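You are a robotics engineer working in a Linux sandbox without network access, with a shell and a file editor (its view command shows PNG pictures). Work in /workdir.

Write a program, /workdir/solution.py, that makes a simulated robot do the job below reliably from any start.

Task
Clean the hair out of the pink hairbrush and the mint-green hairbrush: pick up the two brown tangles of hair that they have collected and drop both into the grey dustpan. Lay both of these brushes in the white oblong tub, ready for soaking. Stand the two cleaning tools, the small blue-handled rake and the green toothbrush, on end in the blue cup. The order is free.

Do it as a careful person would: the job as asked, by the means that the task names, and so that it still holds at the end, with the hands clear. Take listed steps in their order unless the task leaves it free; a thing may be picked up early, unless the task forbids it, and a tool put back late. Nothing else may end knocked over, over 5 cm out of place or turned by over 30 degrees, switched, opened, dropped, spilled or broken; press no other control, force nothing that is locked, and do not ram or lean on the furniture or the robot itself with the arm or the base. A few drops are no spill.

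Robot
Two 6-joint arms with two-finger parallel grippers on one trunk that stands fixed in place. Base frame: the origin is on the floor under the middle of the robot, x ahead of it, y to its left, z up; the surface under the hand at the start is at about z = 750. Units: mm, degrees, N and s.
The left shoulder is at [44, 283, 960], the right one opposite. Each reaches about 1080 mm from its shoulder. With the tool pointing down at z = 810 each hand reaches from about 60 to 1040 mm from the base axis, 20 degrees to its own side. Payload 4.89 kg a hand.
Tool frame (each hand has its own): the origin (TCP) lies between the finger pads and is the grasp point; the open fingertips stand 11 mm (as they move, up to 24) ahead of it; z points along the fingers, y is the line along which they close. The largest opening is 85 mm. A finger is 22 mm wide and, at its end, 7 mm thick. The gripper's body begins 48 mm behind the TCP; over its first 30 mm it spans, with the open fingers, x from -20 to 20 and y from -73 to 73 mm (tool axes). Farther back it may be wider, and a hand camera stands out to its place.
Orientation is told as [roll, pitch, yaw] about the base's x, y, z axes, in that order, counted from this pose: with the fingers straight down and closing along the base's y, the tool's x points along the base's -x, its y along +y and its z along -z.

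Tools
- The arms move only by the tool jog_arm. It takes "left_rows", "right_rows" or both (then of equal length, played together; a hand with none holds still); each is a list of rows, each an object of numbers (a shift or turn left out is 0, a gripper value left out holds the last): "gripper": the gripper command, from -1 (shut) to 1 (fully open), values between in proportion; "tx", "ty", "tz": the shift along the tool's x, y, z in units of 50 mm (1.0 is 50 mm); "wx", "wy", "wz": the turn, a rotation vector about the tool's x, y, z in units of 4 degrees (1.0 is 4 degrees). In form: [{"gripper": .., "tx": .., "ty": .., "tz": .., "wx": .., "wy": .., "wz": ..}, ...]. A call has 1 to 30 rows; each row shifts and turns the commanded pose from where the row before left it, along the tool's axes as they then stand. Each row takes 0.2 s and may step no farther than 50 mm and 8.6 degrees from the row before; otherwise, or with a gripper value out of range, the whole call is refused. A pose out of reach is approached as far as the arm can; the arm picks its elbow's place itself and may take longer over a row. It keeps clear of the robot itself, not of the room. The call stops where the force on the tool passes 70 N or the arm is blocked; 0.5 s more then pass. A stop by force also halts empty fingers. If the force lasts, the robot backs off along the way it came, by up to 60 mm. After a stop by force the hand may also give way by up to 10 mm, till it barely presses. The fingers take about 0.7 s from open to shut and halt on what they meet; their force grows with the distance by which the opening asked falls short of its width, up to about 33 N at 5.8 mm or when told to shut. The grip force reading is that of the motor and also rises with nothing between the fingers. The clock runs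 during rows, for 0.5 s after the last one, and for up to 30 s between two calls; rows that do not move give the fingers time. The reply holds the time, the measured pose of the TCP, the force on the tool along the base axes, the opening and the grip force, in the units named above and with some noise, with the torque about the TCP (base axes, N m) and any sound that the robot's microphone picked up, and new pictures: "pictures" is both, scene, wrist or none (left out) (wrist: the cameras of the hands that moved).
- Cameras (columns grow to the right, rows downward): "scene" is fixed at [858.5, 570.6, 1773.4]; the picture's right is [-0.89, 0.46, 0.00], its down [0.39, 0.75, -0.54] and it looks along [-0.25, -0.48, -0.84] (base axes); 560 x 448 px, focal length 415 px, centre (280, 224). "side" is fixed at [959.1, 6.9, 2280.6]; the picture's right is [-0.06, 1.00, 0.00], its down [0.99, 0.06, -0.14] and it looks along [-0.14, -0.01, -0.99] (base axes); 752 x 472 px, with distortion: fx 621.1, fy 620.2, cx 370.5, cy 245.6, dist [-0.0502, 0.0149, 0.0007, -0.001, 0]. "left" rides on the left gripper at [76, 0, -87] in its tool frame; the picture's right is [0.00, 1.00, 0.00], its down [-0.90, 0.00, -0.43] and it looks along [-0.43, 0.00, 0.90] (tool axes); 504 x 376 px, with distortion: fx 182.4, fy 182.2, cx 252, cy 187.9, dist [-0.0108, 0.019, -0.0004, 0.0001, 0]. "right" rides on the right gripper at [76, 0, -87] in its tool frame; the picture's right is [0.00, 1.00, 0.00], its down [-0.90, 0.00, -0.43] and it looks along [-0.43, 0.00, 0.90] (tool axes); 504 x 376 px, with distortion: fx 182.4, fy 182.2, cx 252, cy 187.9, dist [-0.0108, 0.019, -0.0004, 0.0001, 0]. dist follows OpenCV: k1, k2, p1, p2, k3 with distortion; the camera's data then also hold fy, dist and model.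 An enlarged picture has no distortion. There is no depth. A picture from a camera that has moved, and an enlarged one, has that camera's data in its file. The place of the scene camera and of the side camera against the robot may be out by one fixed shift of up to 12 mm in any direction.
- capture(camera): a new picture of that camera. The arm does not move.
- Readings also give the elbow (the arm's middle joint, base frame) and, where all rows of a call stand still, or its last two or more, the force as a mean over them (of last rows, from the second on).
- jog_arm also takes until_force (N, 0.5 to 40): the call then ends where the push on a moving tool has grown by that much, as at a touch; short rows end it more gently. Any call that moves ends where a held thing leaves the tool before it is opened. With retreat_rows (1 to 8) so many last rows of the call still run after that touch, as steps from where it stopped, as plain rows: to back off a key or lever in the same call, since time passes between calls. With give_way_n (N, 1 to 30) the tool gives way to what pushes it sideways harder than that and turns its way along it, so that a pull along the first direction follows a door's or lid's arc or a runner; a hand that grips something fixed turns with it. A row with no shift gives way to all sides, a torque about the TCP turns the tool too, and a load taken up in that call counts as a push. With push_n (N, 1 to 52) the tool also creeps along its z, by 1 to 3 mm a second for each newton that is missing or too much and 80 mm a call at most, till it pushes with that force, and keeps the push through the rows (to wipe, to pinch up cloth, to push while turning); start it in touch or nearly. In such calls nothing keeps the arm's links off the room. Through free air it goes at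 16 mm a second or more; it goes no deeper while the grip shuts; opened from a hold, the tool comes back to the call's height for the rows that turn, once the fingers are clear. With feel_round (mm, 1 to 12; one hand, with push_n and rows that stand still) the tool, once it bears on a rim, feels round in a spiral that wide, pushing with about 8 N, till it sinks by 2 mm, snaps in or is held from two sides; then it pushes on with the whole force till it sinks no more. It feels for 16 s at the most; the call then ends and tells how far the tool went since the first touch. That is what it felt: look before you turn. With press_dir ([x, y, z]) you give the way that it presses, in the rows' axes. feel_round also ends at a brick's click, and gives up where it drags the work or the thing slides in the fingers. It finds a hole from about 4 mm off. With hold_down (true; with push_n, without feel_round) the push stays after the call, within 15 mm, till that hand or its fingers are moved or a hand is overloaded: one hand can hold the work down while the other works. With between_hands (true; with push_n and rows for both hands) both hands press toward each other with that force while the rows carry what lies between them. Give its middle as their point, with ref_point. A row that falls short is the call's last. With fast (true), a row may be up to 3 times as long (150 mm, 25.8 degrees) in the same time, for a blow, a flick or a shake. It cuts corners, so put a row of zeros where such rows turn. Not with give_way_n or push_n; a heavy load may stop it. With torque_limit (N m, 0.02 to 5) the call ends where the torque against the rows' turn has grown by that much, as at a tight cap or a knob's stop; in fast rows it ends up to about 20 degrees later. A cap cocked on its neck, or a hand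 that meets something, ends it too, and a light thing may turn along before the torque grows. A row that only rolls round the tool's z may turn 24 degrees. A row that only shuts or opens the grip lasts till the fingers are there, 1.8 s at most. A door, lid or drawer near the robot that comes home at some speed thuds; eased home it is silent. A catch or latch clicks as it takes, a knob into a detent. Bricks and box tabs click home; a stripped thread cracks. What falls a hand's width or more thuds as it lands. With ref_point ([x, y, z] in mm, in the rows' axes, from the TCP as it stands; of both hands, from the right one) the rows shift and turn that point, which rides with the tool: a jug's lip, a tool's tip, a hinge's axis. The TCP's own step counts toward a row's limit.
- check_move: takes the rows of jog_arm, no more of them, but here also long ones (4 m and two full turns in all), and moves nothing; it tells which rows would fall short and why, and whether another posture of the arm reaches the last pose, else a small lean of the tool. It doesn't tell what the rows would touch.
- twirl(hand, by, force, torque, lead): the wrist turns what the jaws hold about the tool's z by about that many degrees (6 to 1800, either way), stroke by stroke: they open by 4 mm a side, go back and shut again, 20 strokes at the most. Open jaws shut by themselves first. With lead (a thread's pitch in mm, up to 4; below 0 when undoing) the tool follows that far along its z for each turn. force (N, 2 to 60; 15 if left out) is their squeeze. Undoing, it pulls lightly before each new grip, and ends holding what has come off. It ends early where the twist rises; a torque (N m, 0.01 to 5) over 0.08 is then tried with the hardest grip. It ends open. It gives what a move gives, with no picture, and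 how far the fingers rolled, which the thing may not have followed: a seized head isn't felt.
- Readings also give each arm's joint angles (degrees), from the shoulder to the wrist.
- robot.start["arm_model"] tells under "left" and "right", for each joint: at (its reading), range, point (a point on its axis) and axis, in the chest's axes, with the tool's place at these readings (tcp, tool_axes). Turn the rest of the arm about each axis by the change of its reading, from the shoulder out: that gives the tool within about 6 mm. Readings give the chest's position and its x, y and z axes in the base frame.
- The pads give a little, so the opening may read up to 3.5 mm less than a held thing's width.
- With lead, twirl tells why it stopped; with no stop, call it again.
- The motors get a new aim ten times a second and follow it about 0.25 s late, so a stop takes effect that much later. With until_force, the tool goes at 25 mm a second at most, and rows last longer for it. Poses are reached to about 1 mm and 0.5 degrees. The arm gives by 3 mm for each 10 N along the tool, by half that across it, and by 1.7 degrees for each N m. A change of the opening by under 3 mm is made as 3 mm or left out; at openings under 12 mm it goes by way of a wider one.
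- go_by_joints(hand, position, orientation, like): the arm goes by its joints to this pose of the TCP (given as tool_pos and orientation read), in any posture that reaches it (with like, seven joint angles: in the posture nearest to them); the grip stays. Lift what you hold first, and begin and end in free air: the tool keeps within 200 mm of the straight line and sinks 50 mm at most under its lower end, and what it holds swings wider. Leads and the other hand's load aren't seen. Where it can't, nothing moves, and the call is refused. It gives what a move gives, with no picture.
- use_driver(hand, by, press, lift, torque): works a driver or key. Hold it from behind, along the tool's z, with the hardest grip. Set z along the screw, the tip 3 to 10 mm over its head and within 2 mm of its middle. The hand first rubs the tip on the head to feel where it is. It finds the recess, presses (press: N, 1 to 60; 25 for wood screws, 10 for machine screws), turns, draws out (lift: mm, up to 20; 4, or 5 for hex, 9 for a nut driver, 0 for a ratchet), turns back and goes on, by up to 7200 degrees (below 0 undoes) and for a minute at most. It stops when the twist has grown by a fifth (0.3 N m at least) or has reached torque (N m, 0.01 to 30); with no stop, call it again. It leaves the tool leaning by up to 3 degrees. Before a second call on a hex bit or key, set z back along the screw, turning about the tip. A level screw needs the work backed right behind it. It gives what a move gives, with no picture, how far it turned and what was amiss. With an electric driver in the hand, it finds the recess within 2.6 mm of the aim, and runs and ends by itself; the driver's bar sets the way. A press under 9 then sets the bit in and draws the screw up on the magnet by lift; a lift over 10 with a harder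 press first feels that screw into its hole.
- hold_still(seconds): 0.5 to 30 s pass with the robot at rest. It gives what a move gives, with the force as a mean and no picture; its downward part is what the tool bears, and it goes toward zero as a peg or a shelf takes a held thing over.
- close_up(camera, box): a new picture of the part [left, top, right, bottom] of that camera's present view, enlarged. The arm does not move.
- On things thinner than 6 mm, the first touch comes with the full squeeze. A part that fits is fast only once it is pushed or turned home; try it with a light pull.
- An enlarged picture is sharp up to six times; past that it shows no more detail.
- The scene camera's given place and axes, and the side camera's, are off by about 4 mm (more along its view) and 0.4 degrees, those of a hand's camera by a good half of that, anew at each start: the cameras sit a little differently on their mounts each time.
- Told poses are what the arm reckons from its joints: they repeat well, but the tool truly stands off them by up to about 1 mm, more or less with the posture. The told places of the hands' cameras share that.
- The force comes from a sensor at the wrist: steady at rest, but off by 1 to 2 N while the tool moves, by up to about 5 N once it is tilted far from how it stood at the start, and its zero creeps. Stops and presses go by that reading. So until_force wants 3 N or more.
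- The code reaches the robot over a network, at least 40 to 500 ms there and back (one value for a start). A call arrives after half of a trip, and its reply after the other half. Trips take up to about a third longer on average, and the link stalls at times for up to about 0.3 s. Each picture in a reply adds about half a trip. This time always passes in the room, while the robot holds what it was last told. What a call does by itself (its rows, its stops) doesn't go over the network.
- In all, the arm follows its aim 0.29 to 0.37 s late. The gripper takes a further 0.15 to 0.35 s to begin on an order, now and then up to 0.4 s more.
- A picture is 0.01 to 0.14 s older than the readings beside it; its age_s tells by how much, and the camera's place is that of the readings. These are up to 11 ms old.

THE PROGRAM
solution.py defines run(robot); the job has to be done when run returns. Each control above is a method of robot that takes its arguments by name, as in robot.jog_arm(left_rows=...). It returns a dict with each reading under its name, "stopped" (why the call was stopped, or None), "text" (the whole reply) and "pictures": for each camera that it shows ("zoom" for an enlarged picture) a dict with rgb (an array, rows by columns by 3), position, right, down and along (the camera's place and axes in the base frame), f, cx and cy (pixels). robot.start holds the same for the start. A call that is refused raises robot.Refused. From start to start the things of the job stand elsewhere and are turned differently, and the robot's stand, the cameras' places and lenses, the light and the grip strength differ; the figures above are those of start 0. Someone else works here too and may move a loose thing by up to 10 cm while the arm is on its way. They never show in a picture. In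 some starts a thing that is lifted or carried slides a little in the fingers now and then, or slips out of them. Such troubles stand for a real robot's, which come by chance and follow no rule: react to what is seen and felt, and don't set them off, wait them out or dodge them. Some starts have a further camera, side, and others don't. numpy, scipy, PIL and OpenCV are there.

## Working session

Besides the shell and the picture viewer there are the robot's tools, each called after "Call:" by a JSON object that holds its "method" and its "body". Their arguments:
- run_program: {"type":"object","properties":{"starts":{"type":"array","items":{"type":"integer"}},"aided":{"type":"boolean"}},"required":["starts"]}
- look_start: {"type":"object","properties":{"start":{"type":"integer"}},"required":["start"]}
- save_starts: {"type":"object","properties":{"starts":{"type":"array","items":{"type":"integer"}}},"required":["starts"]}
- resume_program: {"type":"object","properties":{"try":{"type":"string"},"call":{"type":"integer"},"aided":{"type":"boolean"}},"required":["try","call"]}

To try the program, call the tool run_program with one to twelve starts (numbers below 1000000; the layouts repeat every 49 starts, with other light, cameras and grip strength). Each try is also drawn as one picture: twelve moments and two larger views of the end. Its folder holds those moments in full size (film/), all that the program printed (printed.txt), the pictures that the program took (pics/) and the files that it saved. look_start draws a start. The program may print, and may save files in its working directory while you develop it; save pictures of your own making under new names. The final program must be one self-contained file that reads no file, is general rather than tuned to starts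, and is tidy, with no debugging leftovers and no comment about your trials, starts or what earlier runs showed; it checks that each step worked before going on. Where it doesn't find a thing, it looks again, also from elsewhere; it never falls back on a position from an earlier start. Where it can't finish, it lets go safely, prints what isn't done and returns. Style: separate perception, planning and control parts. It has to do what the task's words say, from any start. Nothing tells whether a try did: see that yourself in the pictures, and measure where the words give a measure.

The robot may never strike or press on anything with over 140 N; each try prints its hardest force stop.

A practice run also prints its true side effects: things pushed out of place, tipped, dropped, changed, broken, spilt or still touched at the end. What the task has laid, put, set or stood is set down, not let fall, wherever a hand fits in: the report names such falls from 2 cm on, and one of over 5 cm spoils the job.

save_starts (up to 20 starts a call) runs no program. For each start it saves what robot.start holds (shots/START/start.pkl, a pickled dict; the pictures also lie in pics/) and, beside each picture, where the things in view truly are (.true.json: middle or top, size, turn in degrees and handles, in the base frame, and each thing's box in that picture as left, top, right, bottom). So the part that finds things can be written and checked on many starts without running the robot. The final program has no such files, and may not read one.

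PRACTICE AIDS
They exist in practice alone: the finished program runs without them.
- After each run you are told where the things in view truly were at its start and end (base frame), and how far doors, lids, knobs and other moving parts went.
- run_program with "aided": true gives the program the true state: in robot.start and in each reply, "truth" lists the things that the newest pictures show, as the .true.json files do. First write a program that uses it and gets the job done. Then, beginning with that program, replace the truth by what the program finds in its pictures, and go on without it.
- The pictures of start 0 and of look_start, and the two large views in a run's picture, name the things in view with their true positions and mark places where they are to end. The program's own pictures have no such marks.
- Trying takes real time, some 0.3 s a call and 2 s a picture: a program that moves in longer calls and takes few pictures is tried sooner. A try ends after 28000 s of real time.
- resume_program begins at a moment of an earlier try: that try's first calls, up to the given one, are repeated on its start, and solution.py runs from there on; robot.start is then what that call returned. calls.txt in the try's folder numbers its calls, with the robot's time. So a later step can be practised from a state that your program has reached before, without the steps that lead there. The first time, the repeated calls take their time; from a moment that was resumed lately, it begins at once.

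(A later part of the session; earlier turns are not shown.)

Call:
{"method": "run_program", "body": {"starts": [1,5,8,10,13,14,15,19,23,29,31,25], "aided": true}}

```text
start 1: the program ran to its end; ended at 356 s after 180 calls; force stops 0; side effects: none; picture: runs/019_start1/film.png
truly, at the start (base frame, mm): round hair tangle middle [1080.0, -340.0, 781.0]; dustpan middle [580.0, -62.0, 782.0], turned -90.0 degrees; long hair tangle middle [894.0, 8.0, 794.0]; pink hairbrush middle [1037.0, -258.0, 764.0], turned -63.0 degrees; soaking tub top [840.0, 380.0, 753.0], turned 54.0 degrees; mint hairbrush middle [864.0, -3.0, 764.0], turned 30.0 degrees; brush-cleaning rake middle [533.0, 399.0, 757.0], turned -149.0 degrees; plastic cup middle [885.0, -268.0, 800.0], turned 180.0 degrees; old toothbrush middle [476.0, 181.0, 758.0], turned -2.0 degrees
truly, at the end (base frame, mm): round hair tangle middle [540.0, -102.0, 763.0]; dustpan middle [580.0, -62.0, 782.0], turned -90.0 degrees; long hair tangle middle [641.0, -108.0, 759.0]; pink hairbrush middle [809.0, 406.0, 768.0], turned 50.0 degrees; soaking tub top [840.0, 380.0, 753.0], turned 54.0 degrees; mint hairbrush middle [874.0, 356.0, 768.0], turned 54.0 degrees; brush-cleaning rake middle [893.0, -274.0, 811.0], turned 137.0 degrees; plastic cup middle [885.0, -268.0, 800.0], turned -180.0 degrees; old toothbrush middle [894.0, -270.0, 844.0], turned -30.0 degrees
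truly, parts that move: top right table drawer slides from 0 (shut) to 344 (open) mm: 0 at the start, 0 to 0 on the way, 0 at the end; centre table drawer slides from 0 (shut) to 344 (open) mm: 0 at the start, 0 to 0 on the way, 0 at the end
The job is done.

start 5: the program ran to its end; ended at 394 s after 204 calls; force stops 0; side effects: none; picture: runs/019_start5/film.png
truly, at the start (base frame, mm): round hair tangle middle [851.0, -209.0, 781.0]; dustpan middle [370.0, -288.0, 782.0], turned -62.0 degrees; long hair tangle middle [788.0, 3.0, 794.0]; pink hairbrush middle [848.0, -301.0, 764.0], turned 87.0 degrees; soaking tub top [540.0, 295.0, 753.0], turned -95.0 degrees; mint hairbrush middle [784.0, 35.0, 764.0], turned -73.0 degrees; brush-cleaning rake middle [319.0, -14.0, 757.0], turned -16.0 degrees; plastic cup middle [649.0, -323.0, 800.0], turned -9.0 degrees; old toothbrush middle [276.0, 212.0, 758.0], turned 8.0 degrees; soaking tub middle [540.0, 295.0, 787.0], turned -95.0 degrees
truly, at the end (base frame, mm): round hair tangle middle [349.0, -346.0, 759.0]; dustpan middle [370.0, -288.0, 782.0], turned -62.0 degrees; long hair tangle middle [439.0, -295.0, 759.0]; pink hairbrush middle [512.0, 297.0, 768.0], turned 87.0 degrees; soaking tub top [540.0, 295.0, 753.0], turned -95.0 degrees; mint hairbrush middle [576.0, 292.0, 768.0], turned 85.0 degrees; brush-cleaning rake middle [661.0, -322.0, 812.0], turned -179.0 degrees; plastic cup middle [649.0, -323.0, 800.0], turned -9.0 degrees; old toothbrush middle [658.0, -323.0, 845.0], turned -2.0 degrees; sponge middle [550.0, 650.0, 766.0]; spray bottle trigger middle [704.0, 895.0, 975.0], turned to -0.0 degrees (shut 0.0, open 20.0)
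truly, parts that move: centre table drawer slides from 0 (shut) to 344 (open) mm: 0 at the start, 0 to 0 on the way, 0 at the end; spray bottle trigger turns from 0 (shut) to 20 (open) degrees: -0 at the start, -0 to -0 on the way, -0 at the end; top right table drawer slides from 0 (shut) to 344 (open) mm: 0 at the start, 0 to 0 on the way, 0 at the end; middle right table drawer slides from 0 (shut) to 344 (open) mm: 0 at the start, 0 to 0 on the way, 0 at the end; top left table drawer slides from 0 (shut) to 344 (open) mm: 0 at the start, 0 to 0 on the way, 0 at the end
hair tangle: it stayed behind
The job is done.

start 8: the program ran to its end; ended at 424 s after 175 calls; force stops 0; side effects: none; picture: runs/019_start8/film.png
truly, at the start (base frame, mm): round hair tangle middle [1106.0, -97.0, 781.0]; dustpan middle [603.0, -127.0, 782.0], turned -120.0 degrees; long hair tangle middle [1062.0, 121.0, 794.0]; pink hairbrush middle [1016.0, -118.0, 764.0], turned 12.0 degrees; soaking tub top [781.0, 282.0, 753.0], turned 82.0 degrees; mint hairbrush middle [1060.0, 89.0, 764.0], turned 96.0 degrees; brush-cleaning rake middle [572.0, 171.0, 757.0], turned 147.0 degrees; plastic cup middle [975.0, -314.0, 800.0], turned -174.0 degrees; old toothbrush middle [543.0, 300.0, 758.0], turned -37.0 degrees; soaking tub middle [781.0, 282.0, 787.0], turned 82.0 degrees
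truly, at the end (base frame, mm): round hair tangle middle [540.0, -145.0, 759.0]; dustpan middle [603.0, -127.0, 782.0], turned -120.0 degrees; long hair tangle middle [624.0, -181.0, 759.0]; pink hairbrush middle [823.0, 281.0, 768.0], turned 84.0 degrees; soaking tub top [783.0, 283.0, 753.0], turned 83.0 degrees; mint hairbrush middle [750.0, 286.0, 768.0], turned 84.0 degrees; brush-cleaning rake middle [985.0, -316.0, 811.0], turned 178.0 degrees; plastic cup middle [975.0, -314.0, 800.0], turned -174.0 degrees; old toothbrush middle [983.0, -317.0, 844.0], turned -7.0 degrees
truly, parts that move: top right table drawer slides from 0 (shut) to 344 (open) mm: 0 at the start, 0 to 0 on the way, 0 at the end; centre table drawer slides from 0 (shut) to 344 (open) mm: 0 at the start, 0 to 0 on the way, 0 at the end
The job is done.

start 10: the program ran to its end; ended at 352 s after 169 calls; force stops 0; side effects: none; picture: runs/019_start10/film.png
truly, at the start (base frame, mm): round hair tangle middle [694.0, -296.0, 781.0]; dustpan middle [450.0, -90.0, 782.0], turned -173.0 degrees; long hair tangle middle [984.0, -161.0, 794.0]; pink hairbrush middle [602.0, -306.0, 764.0], turned 5.0 degrees; soaking tub top [681.0, 232.0, 753.0], turned -112.0 degrees; mint hairbrush middle [985.0, -129.0, 764.0], turned -82.0 degrees; brush-cleaning rake middle [410.0, 348.0, 757.0], turned -180.0 degrees; plastic cup middle [811.0, -352.0, 800.0], turned 164.0 degrees; old toothbrush middle [412.0, 204.0, 758.0], turned 128.0 degrees; soaking tub middle [681.0, 232.0, 787.0], turned -112.0 degrees
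truly, at the end (base frame, mm): round hair tangle middle [413.0, -137.0, 759.0]; dustpan middle [450.0, -90.0, 782.0], turned -173.0 degrees; long hair tangle middle [382.0, -46.0, 759.0]; pink hairbrush middle [652.0, 245.0, 768.0], turned 67.0 degrees; soaking tub top [681.0, 232.0, 753.0], turned -112.0 degrees; mint hairbrush middle [714.0, 223.0, 768.0], turned -111.0 degrees; brush-cleaning rake middle [820.0, -361.0, 812.0], turned 137.0 degrees; plastic cup middle [811.0, -352.0, 800.0], turned 164.0 degrees; old toothbrush middle [819.0, -357.0, 846.0], turned -42.0 degrees
truly, parts that move: centre table drawer slides from 0 (shut) to 344 (open) mm: 0 at the start, 0 to 0 on the way, 0 at the end; top left table drawer slides from 0 (shut) to 344 (open) mm: 0 at the start, 0 to 0 on the way, 0 at the end
The job is done.

start 13: the program ran to its end; ended at 352 s after 177 calls; force stops 0; side effects: none; picture: runs/019_start13/film.png
truly, at the start (base frame, mm): round hair tangle middle [794.0, -132.0, 781.0]; dustpan middle [575.0, -130.0, 782.0], turned -75.0 degrees; long hair tangle middle [966.0, 21.0, 794.0]; pink hairbrush middle [886.0, -138.0, 764.0], turned 175.0 degrees; soaking tub top [927.0, 347.0, 753.0], turned 65.0 degrees; mint hairbrush middle [998.0, 24.0, 764.0], turned -166.0 degrees; brush-cleaning rake middle [509.0, 291.0, 757.0], turned 134.0 degrees; plastic cup middle [946.0, -240.0, 800.0], turned 177.0 degrees; old toothbrush middle [667.0, 165.0, 758.0], turned 22.0 degrees; soaking tub middle [927.0, 347.0, 787.0], turned 65.0 degrees
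truly, at the end (base frame, mm): round hair tangle middle [556.0, -185.0, 762.0]; dustpan middle [575.0, -130.0, 782.0], turned -75.0 degrees; long hair tangle middle [634.0, -152.0, 759.0]; pink hairbrush middle [903.0, 361.0, 768.0], turned -118.0 degrees; soaking tub top [927.0, 347.0, 753.0], turned 65.0 degrees; mint hairbrush middle [961.0, 333.0, 768.0], turned -117.0 degrees; brush-cleaning rake middle [958.0, -238.0, 812.0], turned -176.0 degrees; plastic cup middle [946.0, -240.0, 800.0], turned 177.0 degrees; old toothbrush middle [955.0, -238.0, 845.0], turned 11.0 degrees
truly, parts that move: top right table drawer slides from 0 (shut) to 344 (open) mm: 0 at the start, 0 to 0 on the way, 0 at the end; centre table drawer slides from 0 (shut) to 344 (open) mm: 0 at the start, 0 to 0 on the way, 0 at the end
The job is done.

start 14: the program ran to its end; ended at 515 s after 246 calls; force stops 0; side effects: none; picture: runs/019_start14/film.png
truly, at the start (base frame, mm): round hair tangle middle [992.0, -120.0, 781.0]; dustpan middle [619.0, -114.0, 782.0], turned 87.0 degrees; long hair tangle middle [925.0, 102.0, 794.0]; pink hairbrush middle [1080.0, -93.0, 764.0], turned -164.0 degrees; soaking tub top [899.0, 504.0, 753.0], turned -76.0 degrees; mint hairbrush middle [925.0, 133.0, 764.0], turned -78.0 degrees; brush-cleaning rake middle [549.0, 367.0, 757.0], turned -72.0 degrees; plastic cup middle [957.0, -235.0, 800.0], turned 71.0 degrees; old toothbrush middle [685.0, 205.0, 758.0], turned -165.0 degrees
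truly, at the end (base frame, mm): round hair tangle middle [582.0, -67.0, 759.0]; dustpan middle [619.0, -114.0, 782.0], turned 87.0 degrees; long hair tangle middle [651.0, -66.0, 759.0]; pink hairbrush middle [866.0, 495.0, 768.0], turned -77.0 degrees; soaking tub top [899.0, 504.0, 753.0], turned -75.0 degrees; mint hairbrush middle [933.0, 512.0, 768.0], turned -73.0 degrees; brush-cleaning rake middle [967.0, -234.0, 811.0], turned -177.0 degrees; plastic cup middle [957.0, -235.0, 800.0], turned 71.0 degrees; old toothbrush middle [965.0, -236.0, 844.0], turned 4.0 degrees
truly, parts that move: centre table drawer slides from 0 (shut) to 344 (open) mm: 0 at the start, 0 to 0 on the way, 0 at the end; top right table drawer slides from 0 (shut) to 344 (open) mm: 0 at the start, 0 to 0 on the way, 0 at the end; hair dryer switch slides from 0 (shut) to 24 (open) mm: -0 at the start, -0 to -0 on the way, -0 at the end
hair tangle: it is no longer where it was
pink hairbrush: no way to put it down
letting go: it is not in the fingers
The job is done.

start 15: the program ran to its end; ended at 418 s after 206 calls; force stops 0; side effects: none; picture: runs/019_start15/film.png
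truly, at the start (base frame, mm): round hair tangle middle [865.0, -175.0, 781.0]; dustpan middle [626.0, -112.0, 782.0], turned 84.0 degrees; long hair tangle middle [990.0, 64.0, 794.0]; pink hairbrush middle [957.0, -168.0, 764.0], turned -177.0 degrees; soaking tub top [787.0, 444.0, 753.0], turned -15.0 degrees; mint hairbrush middle [966.0, 42.0, 764.0], turned 53.0 degrees; brush-cleaning rake middle [505.0, 371.0, 757.0], turned 82.0 degrees; plastic cup middle [1066.0, -308.0, 800.0], turned 37.0 degrees; old toothbrush middle [685.0, 216.0, 758.0], turned 90.0 degrees
truly, at the end (base frame, mm): round hair tangle middle [569.0, -65.0, 759.0]; dustpan middle [626.0, -112.0, 782.0], turned 84.0 degrees; long hair tangle middle [689.0, -69.0, 759.0]; pink hairbrush middle [799.0, 480.0, 768.0], turned 165.0 degrees; soaking tub top [787.0, 444.0, 753.0], turned -15.0 degrees; mint hairbrush middle [781.0, 409.0, 768.0], turned 169.0 degrees; brush-cleaning rake middle [1077.0, -309.0, 811.0], turned -179.0 degrees; plastic cup middle [1066.0, -308.0, 800.0], turned 37.0 degrees; old toothbrush middle [1075.0, -310.0, 845.0], turned -3.0 degrees
truly, parts that move: top right table drawer slides from 0 (shut) to 344 (open) mm: 0 at the start, 0 to 0 on the way, 0 at the end; middle right table drawer slides from 0 (shut) to 344 (open) mm: 0 at the start, 0 to 0 on the way, 0 at the end; centre table drawer slides from 0 (shut) to 344 (open) mm: 0 at the start, 0 to 0 on the way, 0 at the end; hair dryer switch slides from 0 (shut) to 24 (open) mm: -0 at the start, -0 to -0 on the way, -0 at the end
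The job is done.

start 19: the program ran to its end; ended at 353 s after 173 calls; force stops 0; side effects: none; picture: runs/019_start19/film.png
truly, at the start (base frame, mm): round hair tangle middle [808.0, -234.0, 781.0]; dustpan middle [543.0, -104.0, 782.0], turned 101.0 degrees; long hair tangle middle [858.0, 87.0, 794.0]; pink hairbrush middle [899.0, -248.0, 764.0], turned 170.0 degrees; soaking tub top [938.0, 405.0, 753.0], turned 46.0 degrees; mint hairbrush middle [885.0, 72.0, 764.0], turned 162.0 degrees; brush-cleaning rake middle [558.0, 410.0, 757.0], turned 101.0 degrees; plastic cup middle [1071.0, -243.0, 800.0], turned 85.0 degrees; old toothbrush middle [480.0, 195.0, 758.0], turned 0.0 degrees
truly, at the end (base frame, mm): round hair tangle middle [509.0, -78.0, 759.0]; dustpan middle [543.0, -104.0, 782.0], turned 101.0 degrees; long hair tangle middle [572.0, -48.0, 759.0]; pink hairbrush middle [916.0, 424.0, 768.0], turned 45.0 degrees; soaking tub top [938.0, 405.0, 753.0], turned 46.0 degrees; mint hairbrush middle [963.0, 380.0, 768.0], turned -130.0 degrees; brush-cleaning rake middle [1085.0, -244.0, 813.0], turned 179.0 degrees; plastic cup middle [1071.0, -243.0, 800.0], turned 85.0 degrees; old toothbrush middle [1081.0, -243.0, 846.0], turned -2.0 degrees
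truly, parts that move: top right table drawer slides from 0 (shut) to 344 (open) mm: 0 at the start, 0 to 0 on the way, 0 at the end
The job is done.

start 23: the program ran to its end; ended at 446 s after 233 calls; force stops 0; side effects: none; picture: runs/019_start23/film.png
truly, at the start (base frame, mm): round hair tangle middle [755.0, -81.0, 781.0]; dustpan middle [562.0, -23.0, 782.0], turned 97.0 degrees; long hair tangle middle [906.0, 150.0, 794.0]; pink hairbrush middle [846.0, -95.0, 764.0], turned 171.0 degrees; soaking tub top [711.0, 431.0, 753.0], turned 149.0 degrees; mint hairbrush middle [937.0, 140.0, 764.0], turned 173.0 degrees; brush-cleaning rake middle [443.0, 360.0, 757.0], turned -89.0 degrees; plastic cup middle [1044.0, -78.0, 800.0], turned 89.0 degrees; old toothbrush middle [517.0, 317.0, 758.0], turned 97.0 degrees; soaking tub middle [711.0, 431.0, 787.0], turned 149.0 degrees
truly, at the end (base frame, mm): round hair tangle middle [513.0, 13.0, 759.0]; dustpan middle [562.0, -23.0, 782.0], turned 97.0 degrees; long hair tangle middle [588.0, 19.0, 759.0]; pink hairbrush middle [727.0, 461.0, 768.0], turned -31.0 degrees; soaking tub top [711.0, 431.0, 753.0], turned 149.0 degrees; mint hairbrush middle [695.0, 403.0, 768.0], turned -29.0 degrees; brush-cleaning rake middle [1057.0, -77.0, 812.0], turned -172.0 degrees; plastic cup middle [1044.0, -78.0, 800.0], turned 89.0 degrees; old toothbrush middle [1060.0, -76.0, 841.0], turned 10.0 degrees
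truly, parts that move: top right table drawer slides from 0 (shut) to 344 (open) mm: 0 at the start, 0 to 0 on the way, 0 at the end; centre table drawer slides from 0 (shut) to 344 (open) mm: 0 at the start, 0 to 0 on the way, 0 at the end
toothbrush: it is not in the fingers
The job is done.

start 29: the program ran to its end; ended at 316 s after 151 calls; force stops 0; side effects: none; picture: runs/019_start29/film.png
truly, at the start (base frame, mm): round hair tangle middle [746.0, -191.0, 781.0]; dustpan middle [447.0, -280.0, 782.0], turned -179.0 degrees; long hair tangle middle [964.0, -38.0, 794.0]; pink hairbrush middle [838.0, -181.0, 764.0], turned -175.0 degrees; soaking tub top [763.0, 313.0, 753.0], turned -64.0 degrees; mint hairbrush middle [932.0, -47.0, 764.0], turned 26.0 degrees; brush-cleaning rake middle [373.0, 338.0, 757.0], turned 95.0 degrees; plastic cup middle [715.0, -420.0, 800.0], turned 134.0 degrees; old toothbrush middle [568.0, -4.0, 758.0], turned 69.0 degrees
truly, at the end (base frame, mm): round hair tangle middle [407.0, -329.0, 759.0]; dustpan middle [447.0, -280.0, 782.0], turned -179.0 degrees; long hair tangle middle [388.0, -230.0, 759.0]; pink hairbrush middle [795.0, 330.0, 768.0], turned 116.0 degrees; soaking tub top [763.0, 313.0, 753.0], turned -64.0 degrees; mint hairbrush middle [726.0, 297.0, 768.0], turned 119.0 degrees; brush-cleaning rake middle [726.0, -421.0, 811.0], turned 168.0 degrees; plastic cup middle [715.0, -420.0, 800.0], turned 134.0 degrees; old toothbrush middle [723.0, -419.0, 844.0], turned -12.0 degrees
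truly, parts that move: top right table drawer slides from 0 (shut) to 344 (open) mm: 0 at the start, 0 to 0 on the way, 0 at the end; middle right table drawer slides from 0 (shut) to 344 (open) mm: 0 at the start, 0 to 0 on the way, 0 at the end; centre table drawer slides from 0 (shut) to 344 (open) mm: 0 at the start, 0 to 0 on the way, 0 at the end
The job is done.

start 31: the program ran to its end; ended at 376 s after 177 calls; force stops 0; side effects: none; picture: runs/019_start31/film.png
truly, at the start (base frame, mm): round hair tangle middle [863.0, -221.0, 781.0]; dustpan middle [504.0, -228.0, 782.0], turned 88.0 degrees; long hair tangle middle [1017.0, -6.0, 794.0]; pink hairbrush middle [779.0, -183.0, 764.0], turned -25.0 degrees; soaking tub top [818.0, 175.0, 753.0], turned -94.0 degrees; mint hairbrush middle [1010.0, -37.0, 764.0], turned 88.0 degrees; brush-cleaning rake middle [508.0, 331.0, 757.0], turned -56.0 degrees; plastic cup middle [951.0, -356.0, 800.0], turned -135.0 degrees; old toothbrush middle [329.0, -5.0, 758.0], turned 85.0 degrees; soaking tub middle [818.0, 175.0, 787.0], turned -94.0 degrees
truly, at the end (base frame, mm): round hair tangle middle [551.0, -183.0, 759.0]; dustpan middle [504.0, -228.0, 782.0], turned 88.0 degrees; long hair tangle middle [451.0, -182.0, 759.0]; pink hairbrush middle [792.0, 177.0, 768.0], turned 86.0 degrees; soaking tub top [818.0, 175.0, 753.0], turned -94.0 degrees; mint hairbrush middle [861.0, 172.0, 768.0], turned 88.0 degrees; brush-cleaning rake middle [960.0, -361.0, 811.0], turned 154.0 degrees; plastic cup middle [951.0, -356.0, 800.0], turned -134.0 degrees; old toothbrush middle [967.0, -343.0, 841.0], turned 9.0 degrees
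truly, parts that move: centre table drawer slides from 0 (shut) to 344 (open) mm: 0 at the start, 0 to 0 on the way, 0 at the end; top right table drawer slides from 0 (shut) to 344 (open) mm: 0 at the start, 0 to 0 on the way, 0 at the end
The job is done.

start 25: the program ran to its end; ended at 450 s after 191 calls; force stops 0; side effects: none; picture: runs/019_start25/film.png
truly, at the start (base frame, mm): round hair tangle middle [948.0, -227.0, 781.0]; dustpan middle [580.0, -12.0, 782.0], turned -90.0 degrees; long hair tangle middle [977.0, 88.0, 794.0]; pink hairbrush middle [987.0, -311.0, 764.0], turned 114.0 degrees; soaking tub top [771.0, 337.0, 753.0], turned -48.0 degrees; mint hairbrush middle [952.0, 105.0, 764.0], turned -23.0 degrees; brush-cleaning rake middle [558.0, 356.0, 757.0], turned 98.0 degrees; plastic cup middle [722.0, -235.0, 800.0], turned 93.0 degrees; old toothbrush middle [434.0, 203.0, 758.0], turned 82.0 degrees; soaking tub middle [771.0, 337.0, 787.0], turned -48.0 degrees
truly, at the end (base frame, mm): round hair tangle middle [537.0, -51.0, 760.0]; dustpan middle [580.0, -12.0, 782.0], turned -90.0 degrees; long hair tangle middle [625.0, -55.0, 759.0]; pink hairbrush middle [745.0, 315.0, 768.0], turned -46.0 degrees; soaking tub top [771.0, 337.0, 753.0], turned -48.0 degrees; mint hairbrush middle [799.0, 360.0, 768.0], turned -49.0 degrees; brush-cleaning rake middle [730.0, -243.0, 812.0], turned 140.0 degrees; plastic cup middle [722.0, -235.0, 800.0], turned 93.0 degrees; old toothbrush middle [728.0, -241.0, 845.0], turned -36.0 degrees
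truly, parts that move: centre table drawer slides from 0 (shut) to 344 (open) mm: 0 at the start, 0 to 0 on the way, 0 at the end; top right table drawer slides from 0 (shut) to 344 (open) mm: 0 at the start, 0 to 0 on the way, 0 at the end
The job is done.
```

```bash
cd /workdir && mkdir -p bak/v019 && cp src/*.py bak/v019 && wc -l src/*.py && cat src/a_head.py && cat dev/build.sh
```

```text
  162 src/a_head.py
  560 src/b_perception.py
  535 src/c_planning.py
  532 src/d_control.py
 1789 total
"""Clean two hairbrushes, lay them in the tub and stand the cleaning tools in the cup.

Perception fits shape-and-colour models to the pictures of the hand cameras.
Planning chooses grasps, releases and paths with a kinematic and collision model.
Control carries the plans out, looks again before every touch and checks every step.
Lengths are in mm and angles in degrees; poses are 4 x 4 matrices in the base frame.
"""

import copy
import functools
import itertools
from collections import Counter, namedtuple

import cv2
import numpy as np
from scipy.spatial.transform import Rotation, Slerp

# =============================================================================
# The things of the job, and geometry
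# =============================================================================

TABLE = 750.0
HANDS = ("left", "right")
PINK, MINT = "pink hairbrush", "mint hairbrush"
RAKE, TOOTHBRUSH = "rake", "toothbrush"
TUB, DUSTPAN, CUP = "tub", "dustpan", "cup"
TANGLE, TANGLES = "hair tangle", 2
BRUSHES = (MINT, PINK)
TOOLS = (RAKE, TOOTHBRUSH)
RODS = BRUSHES + TOOLS
VESSELS = (TUB, DUSTPAN, CUP)

# The counter is a dark top before a longer white one; its frame is where the dark one's right end meets the seam.
COUNTER_FRONT, COUNTER_BACK, COUNTER_RIGHT, COUNTER_LEFT = -328.0, 395.0, -215.0, 940.0
TUB_FLOOR, TUB_HEIGHT = 3.0, 74.0
PAN_FLOOR = 3.0
CUP_FLOOR, CUP_HEIGHT = 7.0, 100.0
BRISTLE_HEIGHT = 29.0
OPEN = 85.0
UP = np.array([0.0, 0.0, 1.0])

# A thing's own frame has its origin on the table under its middle, and x along it:
# toward a brush's head, the dustpan's lip, and the end that a tool is to stand on.
# A rod's axis is `height` up; its grips are (x, width) pairs, best first, and one serves to stand it up.
# Its tops are (x, height) pairs: places where a fingertip can press on it.
Rod = namedtuple("Rod", "half_length height grips standing_grip tops")
BRUSH = Rod(112, 6, ((-10, 22), (-35, 25), (-75, 34)), None, ((-50, 13), (-80, 13), (-20, 13), (60, 27), (85, 27)))
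ROD = {PINK: BRUSH, MINT: BRUSH,
       RAKE: Rod(61, 6, ((-15, 18), (-47, 18), (6, 18)), (-47, 18), ((-15, 12), (-45, 12), (10, 12), (38, 9))),
       TOOTHBRUSH: Rod(95, 4, ((18, 13), (-9, 10), (55, 14)), (-9, 10), ((15, 9), (45, 9), (75, 9), (-45, 6)))}

# Each thing as boxes in its own frame: (x from, x to, y from, y to, top). The cup's is an eighth of its wall.
BRUSH_BOXES = [(-112, -40, -17, 17, 14), (-40, 10, -12, 12, 14), (10, 112, -24, 24, BRISTLE_HEIGHT)]
BOXES = {
    PINK: BRUSH_BOXES, MINT: BRUSH_BOXES,
    RAKE: [(-61, 19, -9, 9, 12), (19, 61, -19, 19, 14)],
    TOOTHBRUSH: [(-95, -60, -7, 7, 17), (-60, 95, -7, 7, 11)],
    CUP: [(31, 37, -15, 15, CUP_HEIGHT)],
    TUB: [(-135, 135, 70, 76, TUB_HEIGHT), (-135, 135, -76, -70, TUB_HEIGHT),
          (129, 135, -76, 76, TUB_HEIGHT), (-135, -129, -76, 76, TUB_HEIGHT),
          (-130, 130, 65, 72, 35), (-130, 130, -72, -65, 35), (124, 130, -72, 72, 35), (-130, -124, -72, 72, 35)],
    DUSTPAN: [(-171, -40, -13, 13, 64), (-43, -26, -123, 123, 55), (-43, 60, 117, 123, 55),
              (-43, 60, -123, -117, 55), (60, 150, 117, 123, 36), (60, 150, -123, -117, 36)],
}


def shift(*offset):
    """The translation by a vector, or by three numbers."""
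    pose = np.eye(4)
    pose[:3, 3] = np.ravel(offset)
    return pose


def turn(axis, degrees):
    """Rotations about x, y or z; `degrees` may be an array."""
    angle = np.radians(degrees)
    i, j = {"x": (1, 2), "y": (2, 0), "z": (0, 1)}[axis]
    pose = np.zeros(np.shape(angle) + (4, 4)) + np.eye(4)
    pose[..., i, i] = pose[..., j, j] = np.cos(angle)
    pose[..., j, i] = np.sin(angle)
    pose[..., i, j] = -np.sin(angle)
    return pose


DOWN = turn("y", 180)


def flat(x, y, yaw=0.0, z=TABLE):
    """The pose of a thing that rests level at this place."""
    pose = turn("z", yaw)
    pose[..., 0, 3], pose[..., 1, 3], pose[..., 2, 3] = x, y, z
    return pose


def moved(pose, offset):
    result = np.array(pose)
    result[..., :3, 3] += offset
    return result


def carry(pose, points):
    """Points (n x 3) of a pose's own frame, in the outer frame."""
    return np.asarray(points, float) @ np.swapaxes(pose[..., :3, :3], -1, -2) + pose[..., None, :3, 3]


def spot(pose, *point):
    return carry(pose, np.reshape(point, (1, 3)))[..., 0, :]


def inverse(pose):
    return np.linalg.inv(pose)


def yaw_of(pose):
    return np.degrees(np.arctan2(pose[..., 1, 0], pose[..., 0, 0]))


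def gap(a, b):
    return np.linalg.norm(a[..., :3, 3] - b[..., :3, 3], axis=-1)


def twist(a, b):
    """The angle between the orientations of two poses."""
    trace = np.sum(a[..., :3, :3] * b[..., :3, :3], axis=(-1, -2))
    return np.degrees(np.arccos(np.clip((trace - 1) / 2, -1, 1)))


def unit(vector):
    return vector / (np.linalg.norm(vector, axis=-1, keepdims=True) + 1e-9)


def ramp(value, zero, one):
    return np.clip((value - zero) / (one - zero), 0, 1)


def lattice(*axes):
    return np.array(list(itertools.product(*axes)), float)


def rod_ends(name):
    return lattice((-ROD[name].half_length, ROD[name].half_length), [0], [0])


def fingertip(opening):
    """How far the fingertips stand ahead of the TCP at this opening."""
    return np.sqrt(57.5 ** 2 - (opening / 2 - 5.7) ** 2) - 33.0


def gripper_spheres(opening):
    """Spheres (x, y, z, radius), in the tool frame, that fill the fingers and the palm."""
    inner, tip = opening / 2, fingertip(opening)
    finger = [(x, inner + 4, tip - back, 4) for x in (-7, 0, 7) for back in (4, 12, 20)]
    finger += [(x, inner + 7, tip - 28, 7) for x in (-5, 5)]
    finger += [(x, inner + out, tip - back, 8) for x in (-10, 10) for out, back in ((9, 43), (17, 45))]
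    knuckle = np.array([inner + 25, tip - 52])
    crank = np.array([56 + 0.09 * opening, -64 - 0.27 * opening])
    finger += [(x, *at, 9) for x in (-8, 8) for at in np.linspace(knuckle, crank, 5)]
    finger += [(x, *at, 9) for x in (-11, 11) for at in np.linspace([inner + 8, tip - 45], [13, -77], 5)[1:]]
    finger += [(0, 42, -78, 16)]
    finger = np.array(finger)
    return np.vstack([finger, finger * [1, -1, 1, 1], [(0, -18, -88, 28), (0, 18, -88, 28)]])

#!/bin/bash
cd /workdir; cat src/[a-z]_*.py > solution.py
for f in "$@"; do cat dev/$f.py >> solution.py; done
python3 -c "import ast;ast.parse(open('solution.py').read())"; date
```

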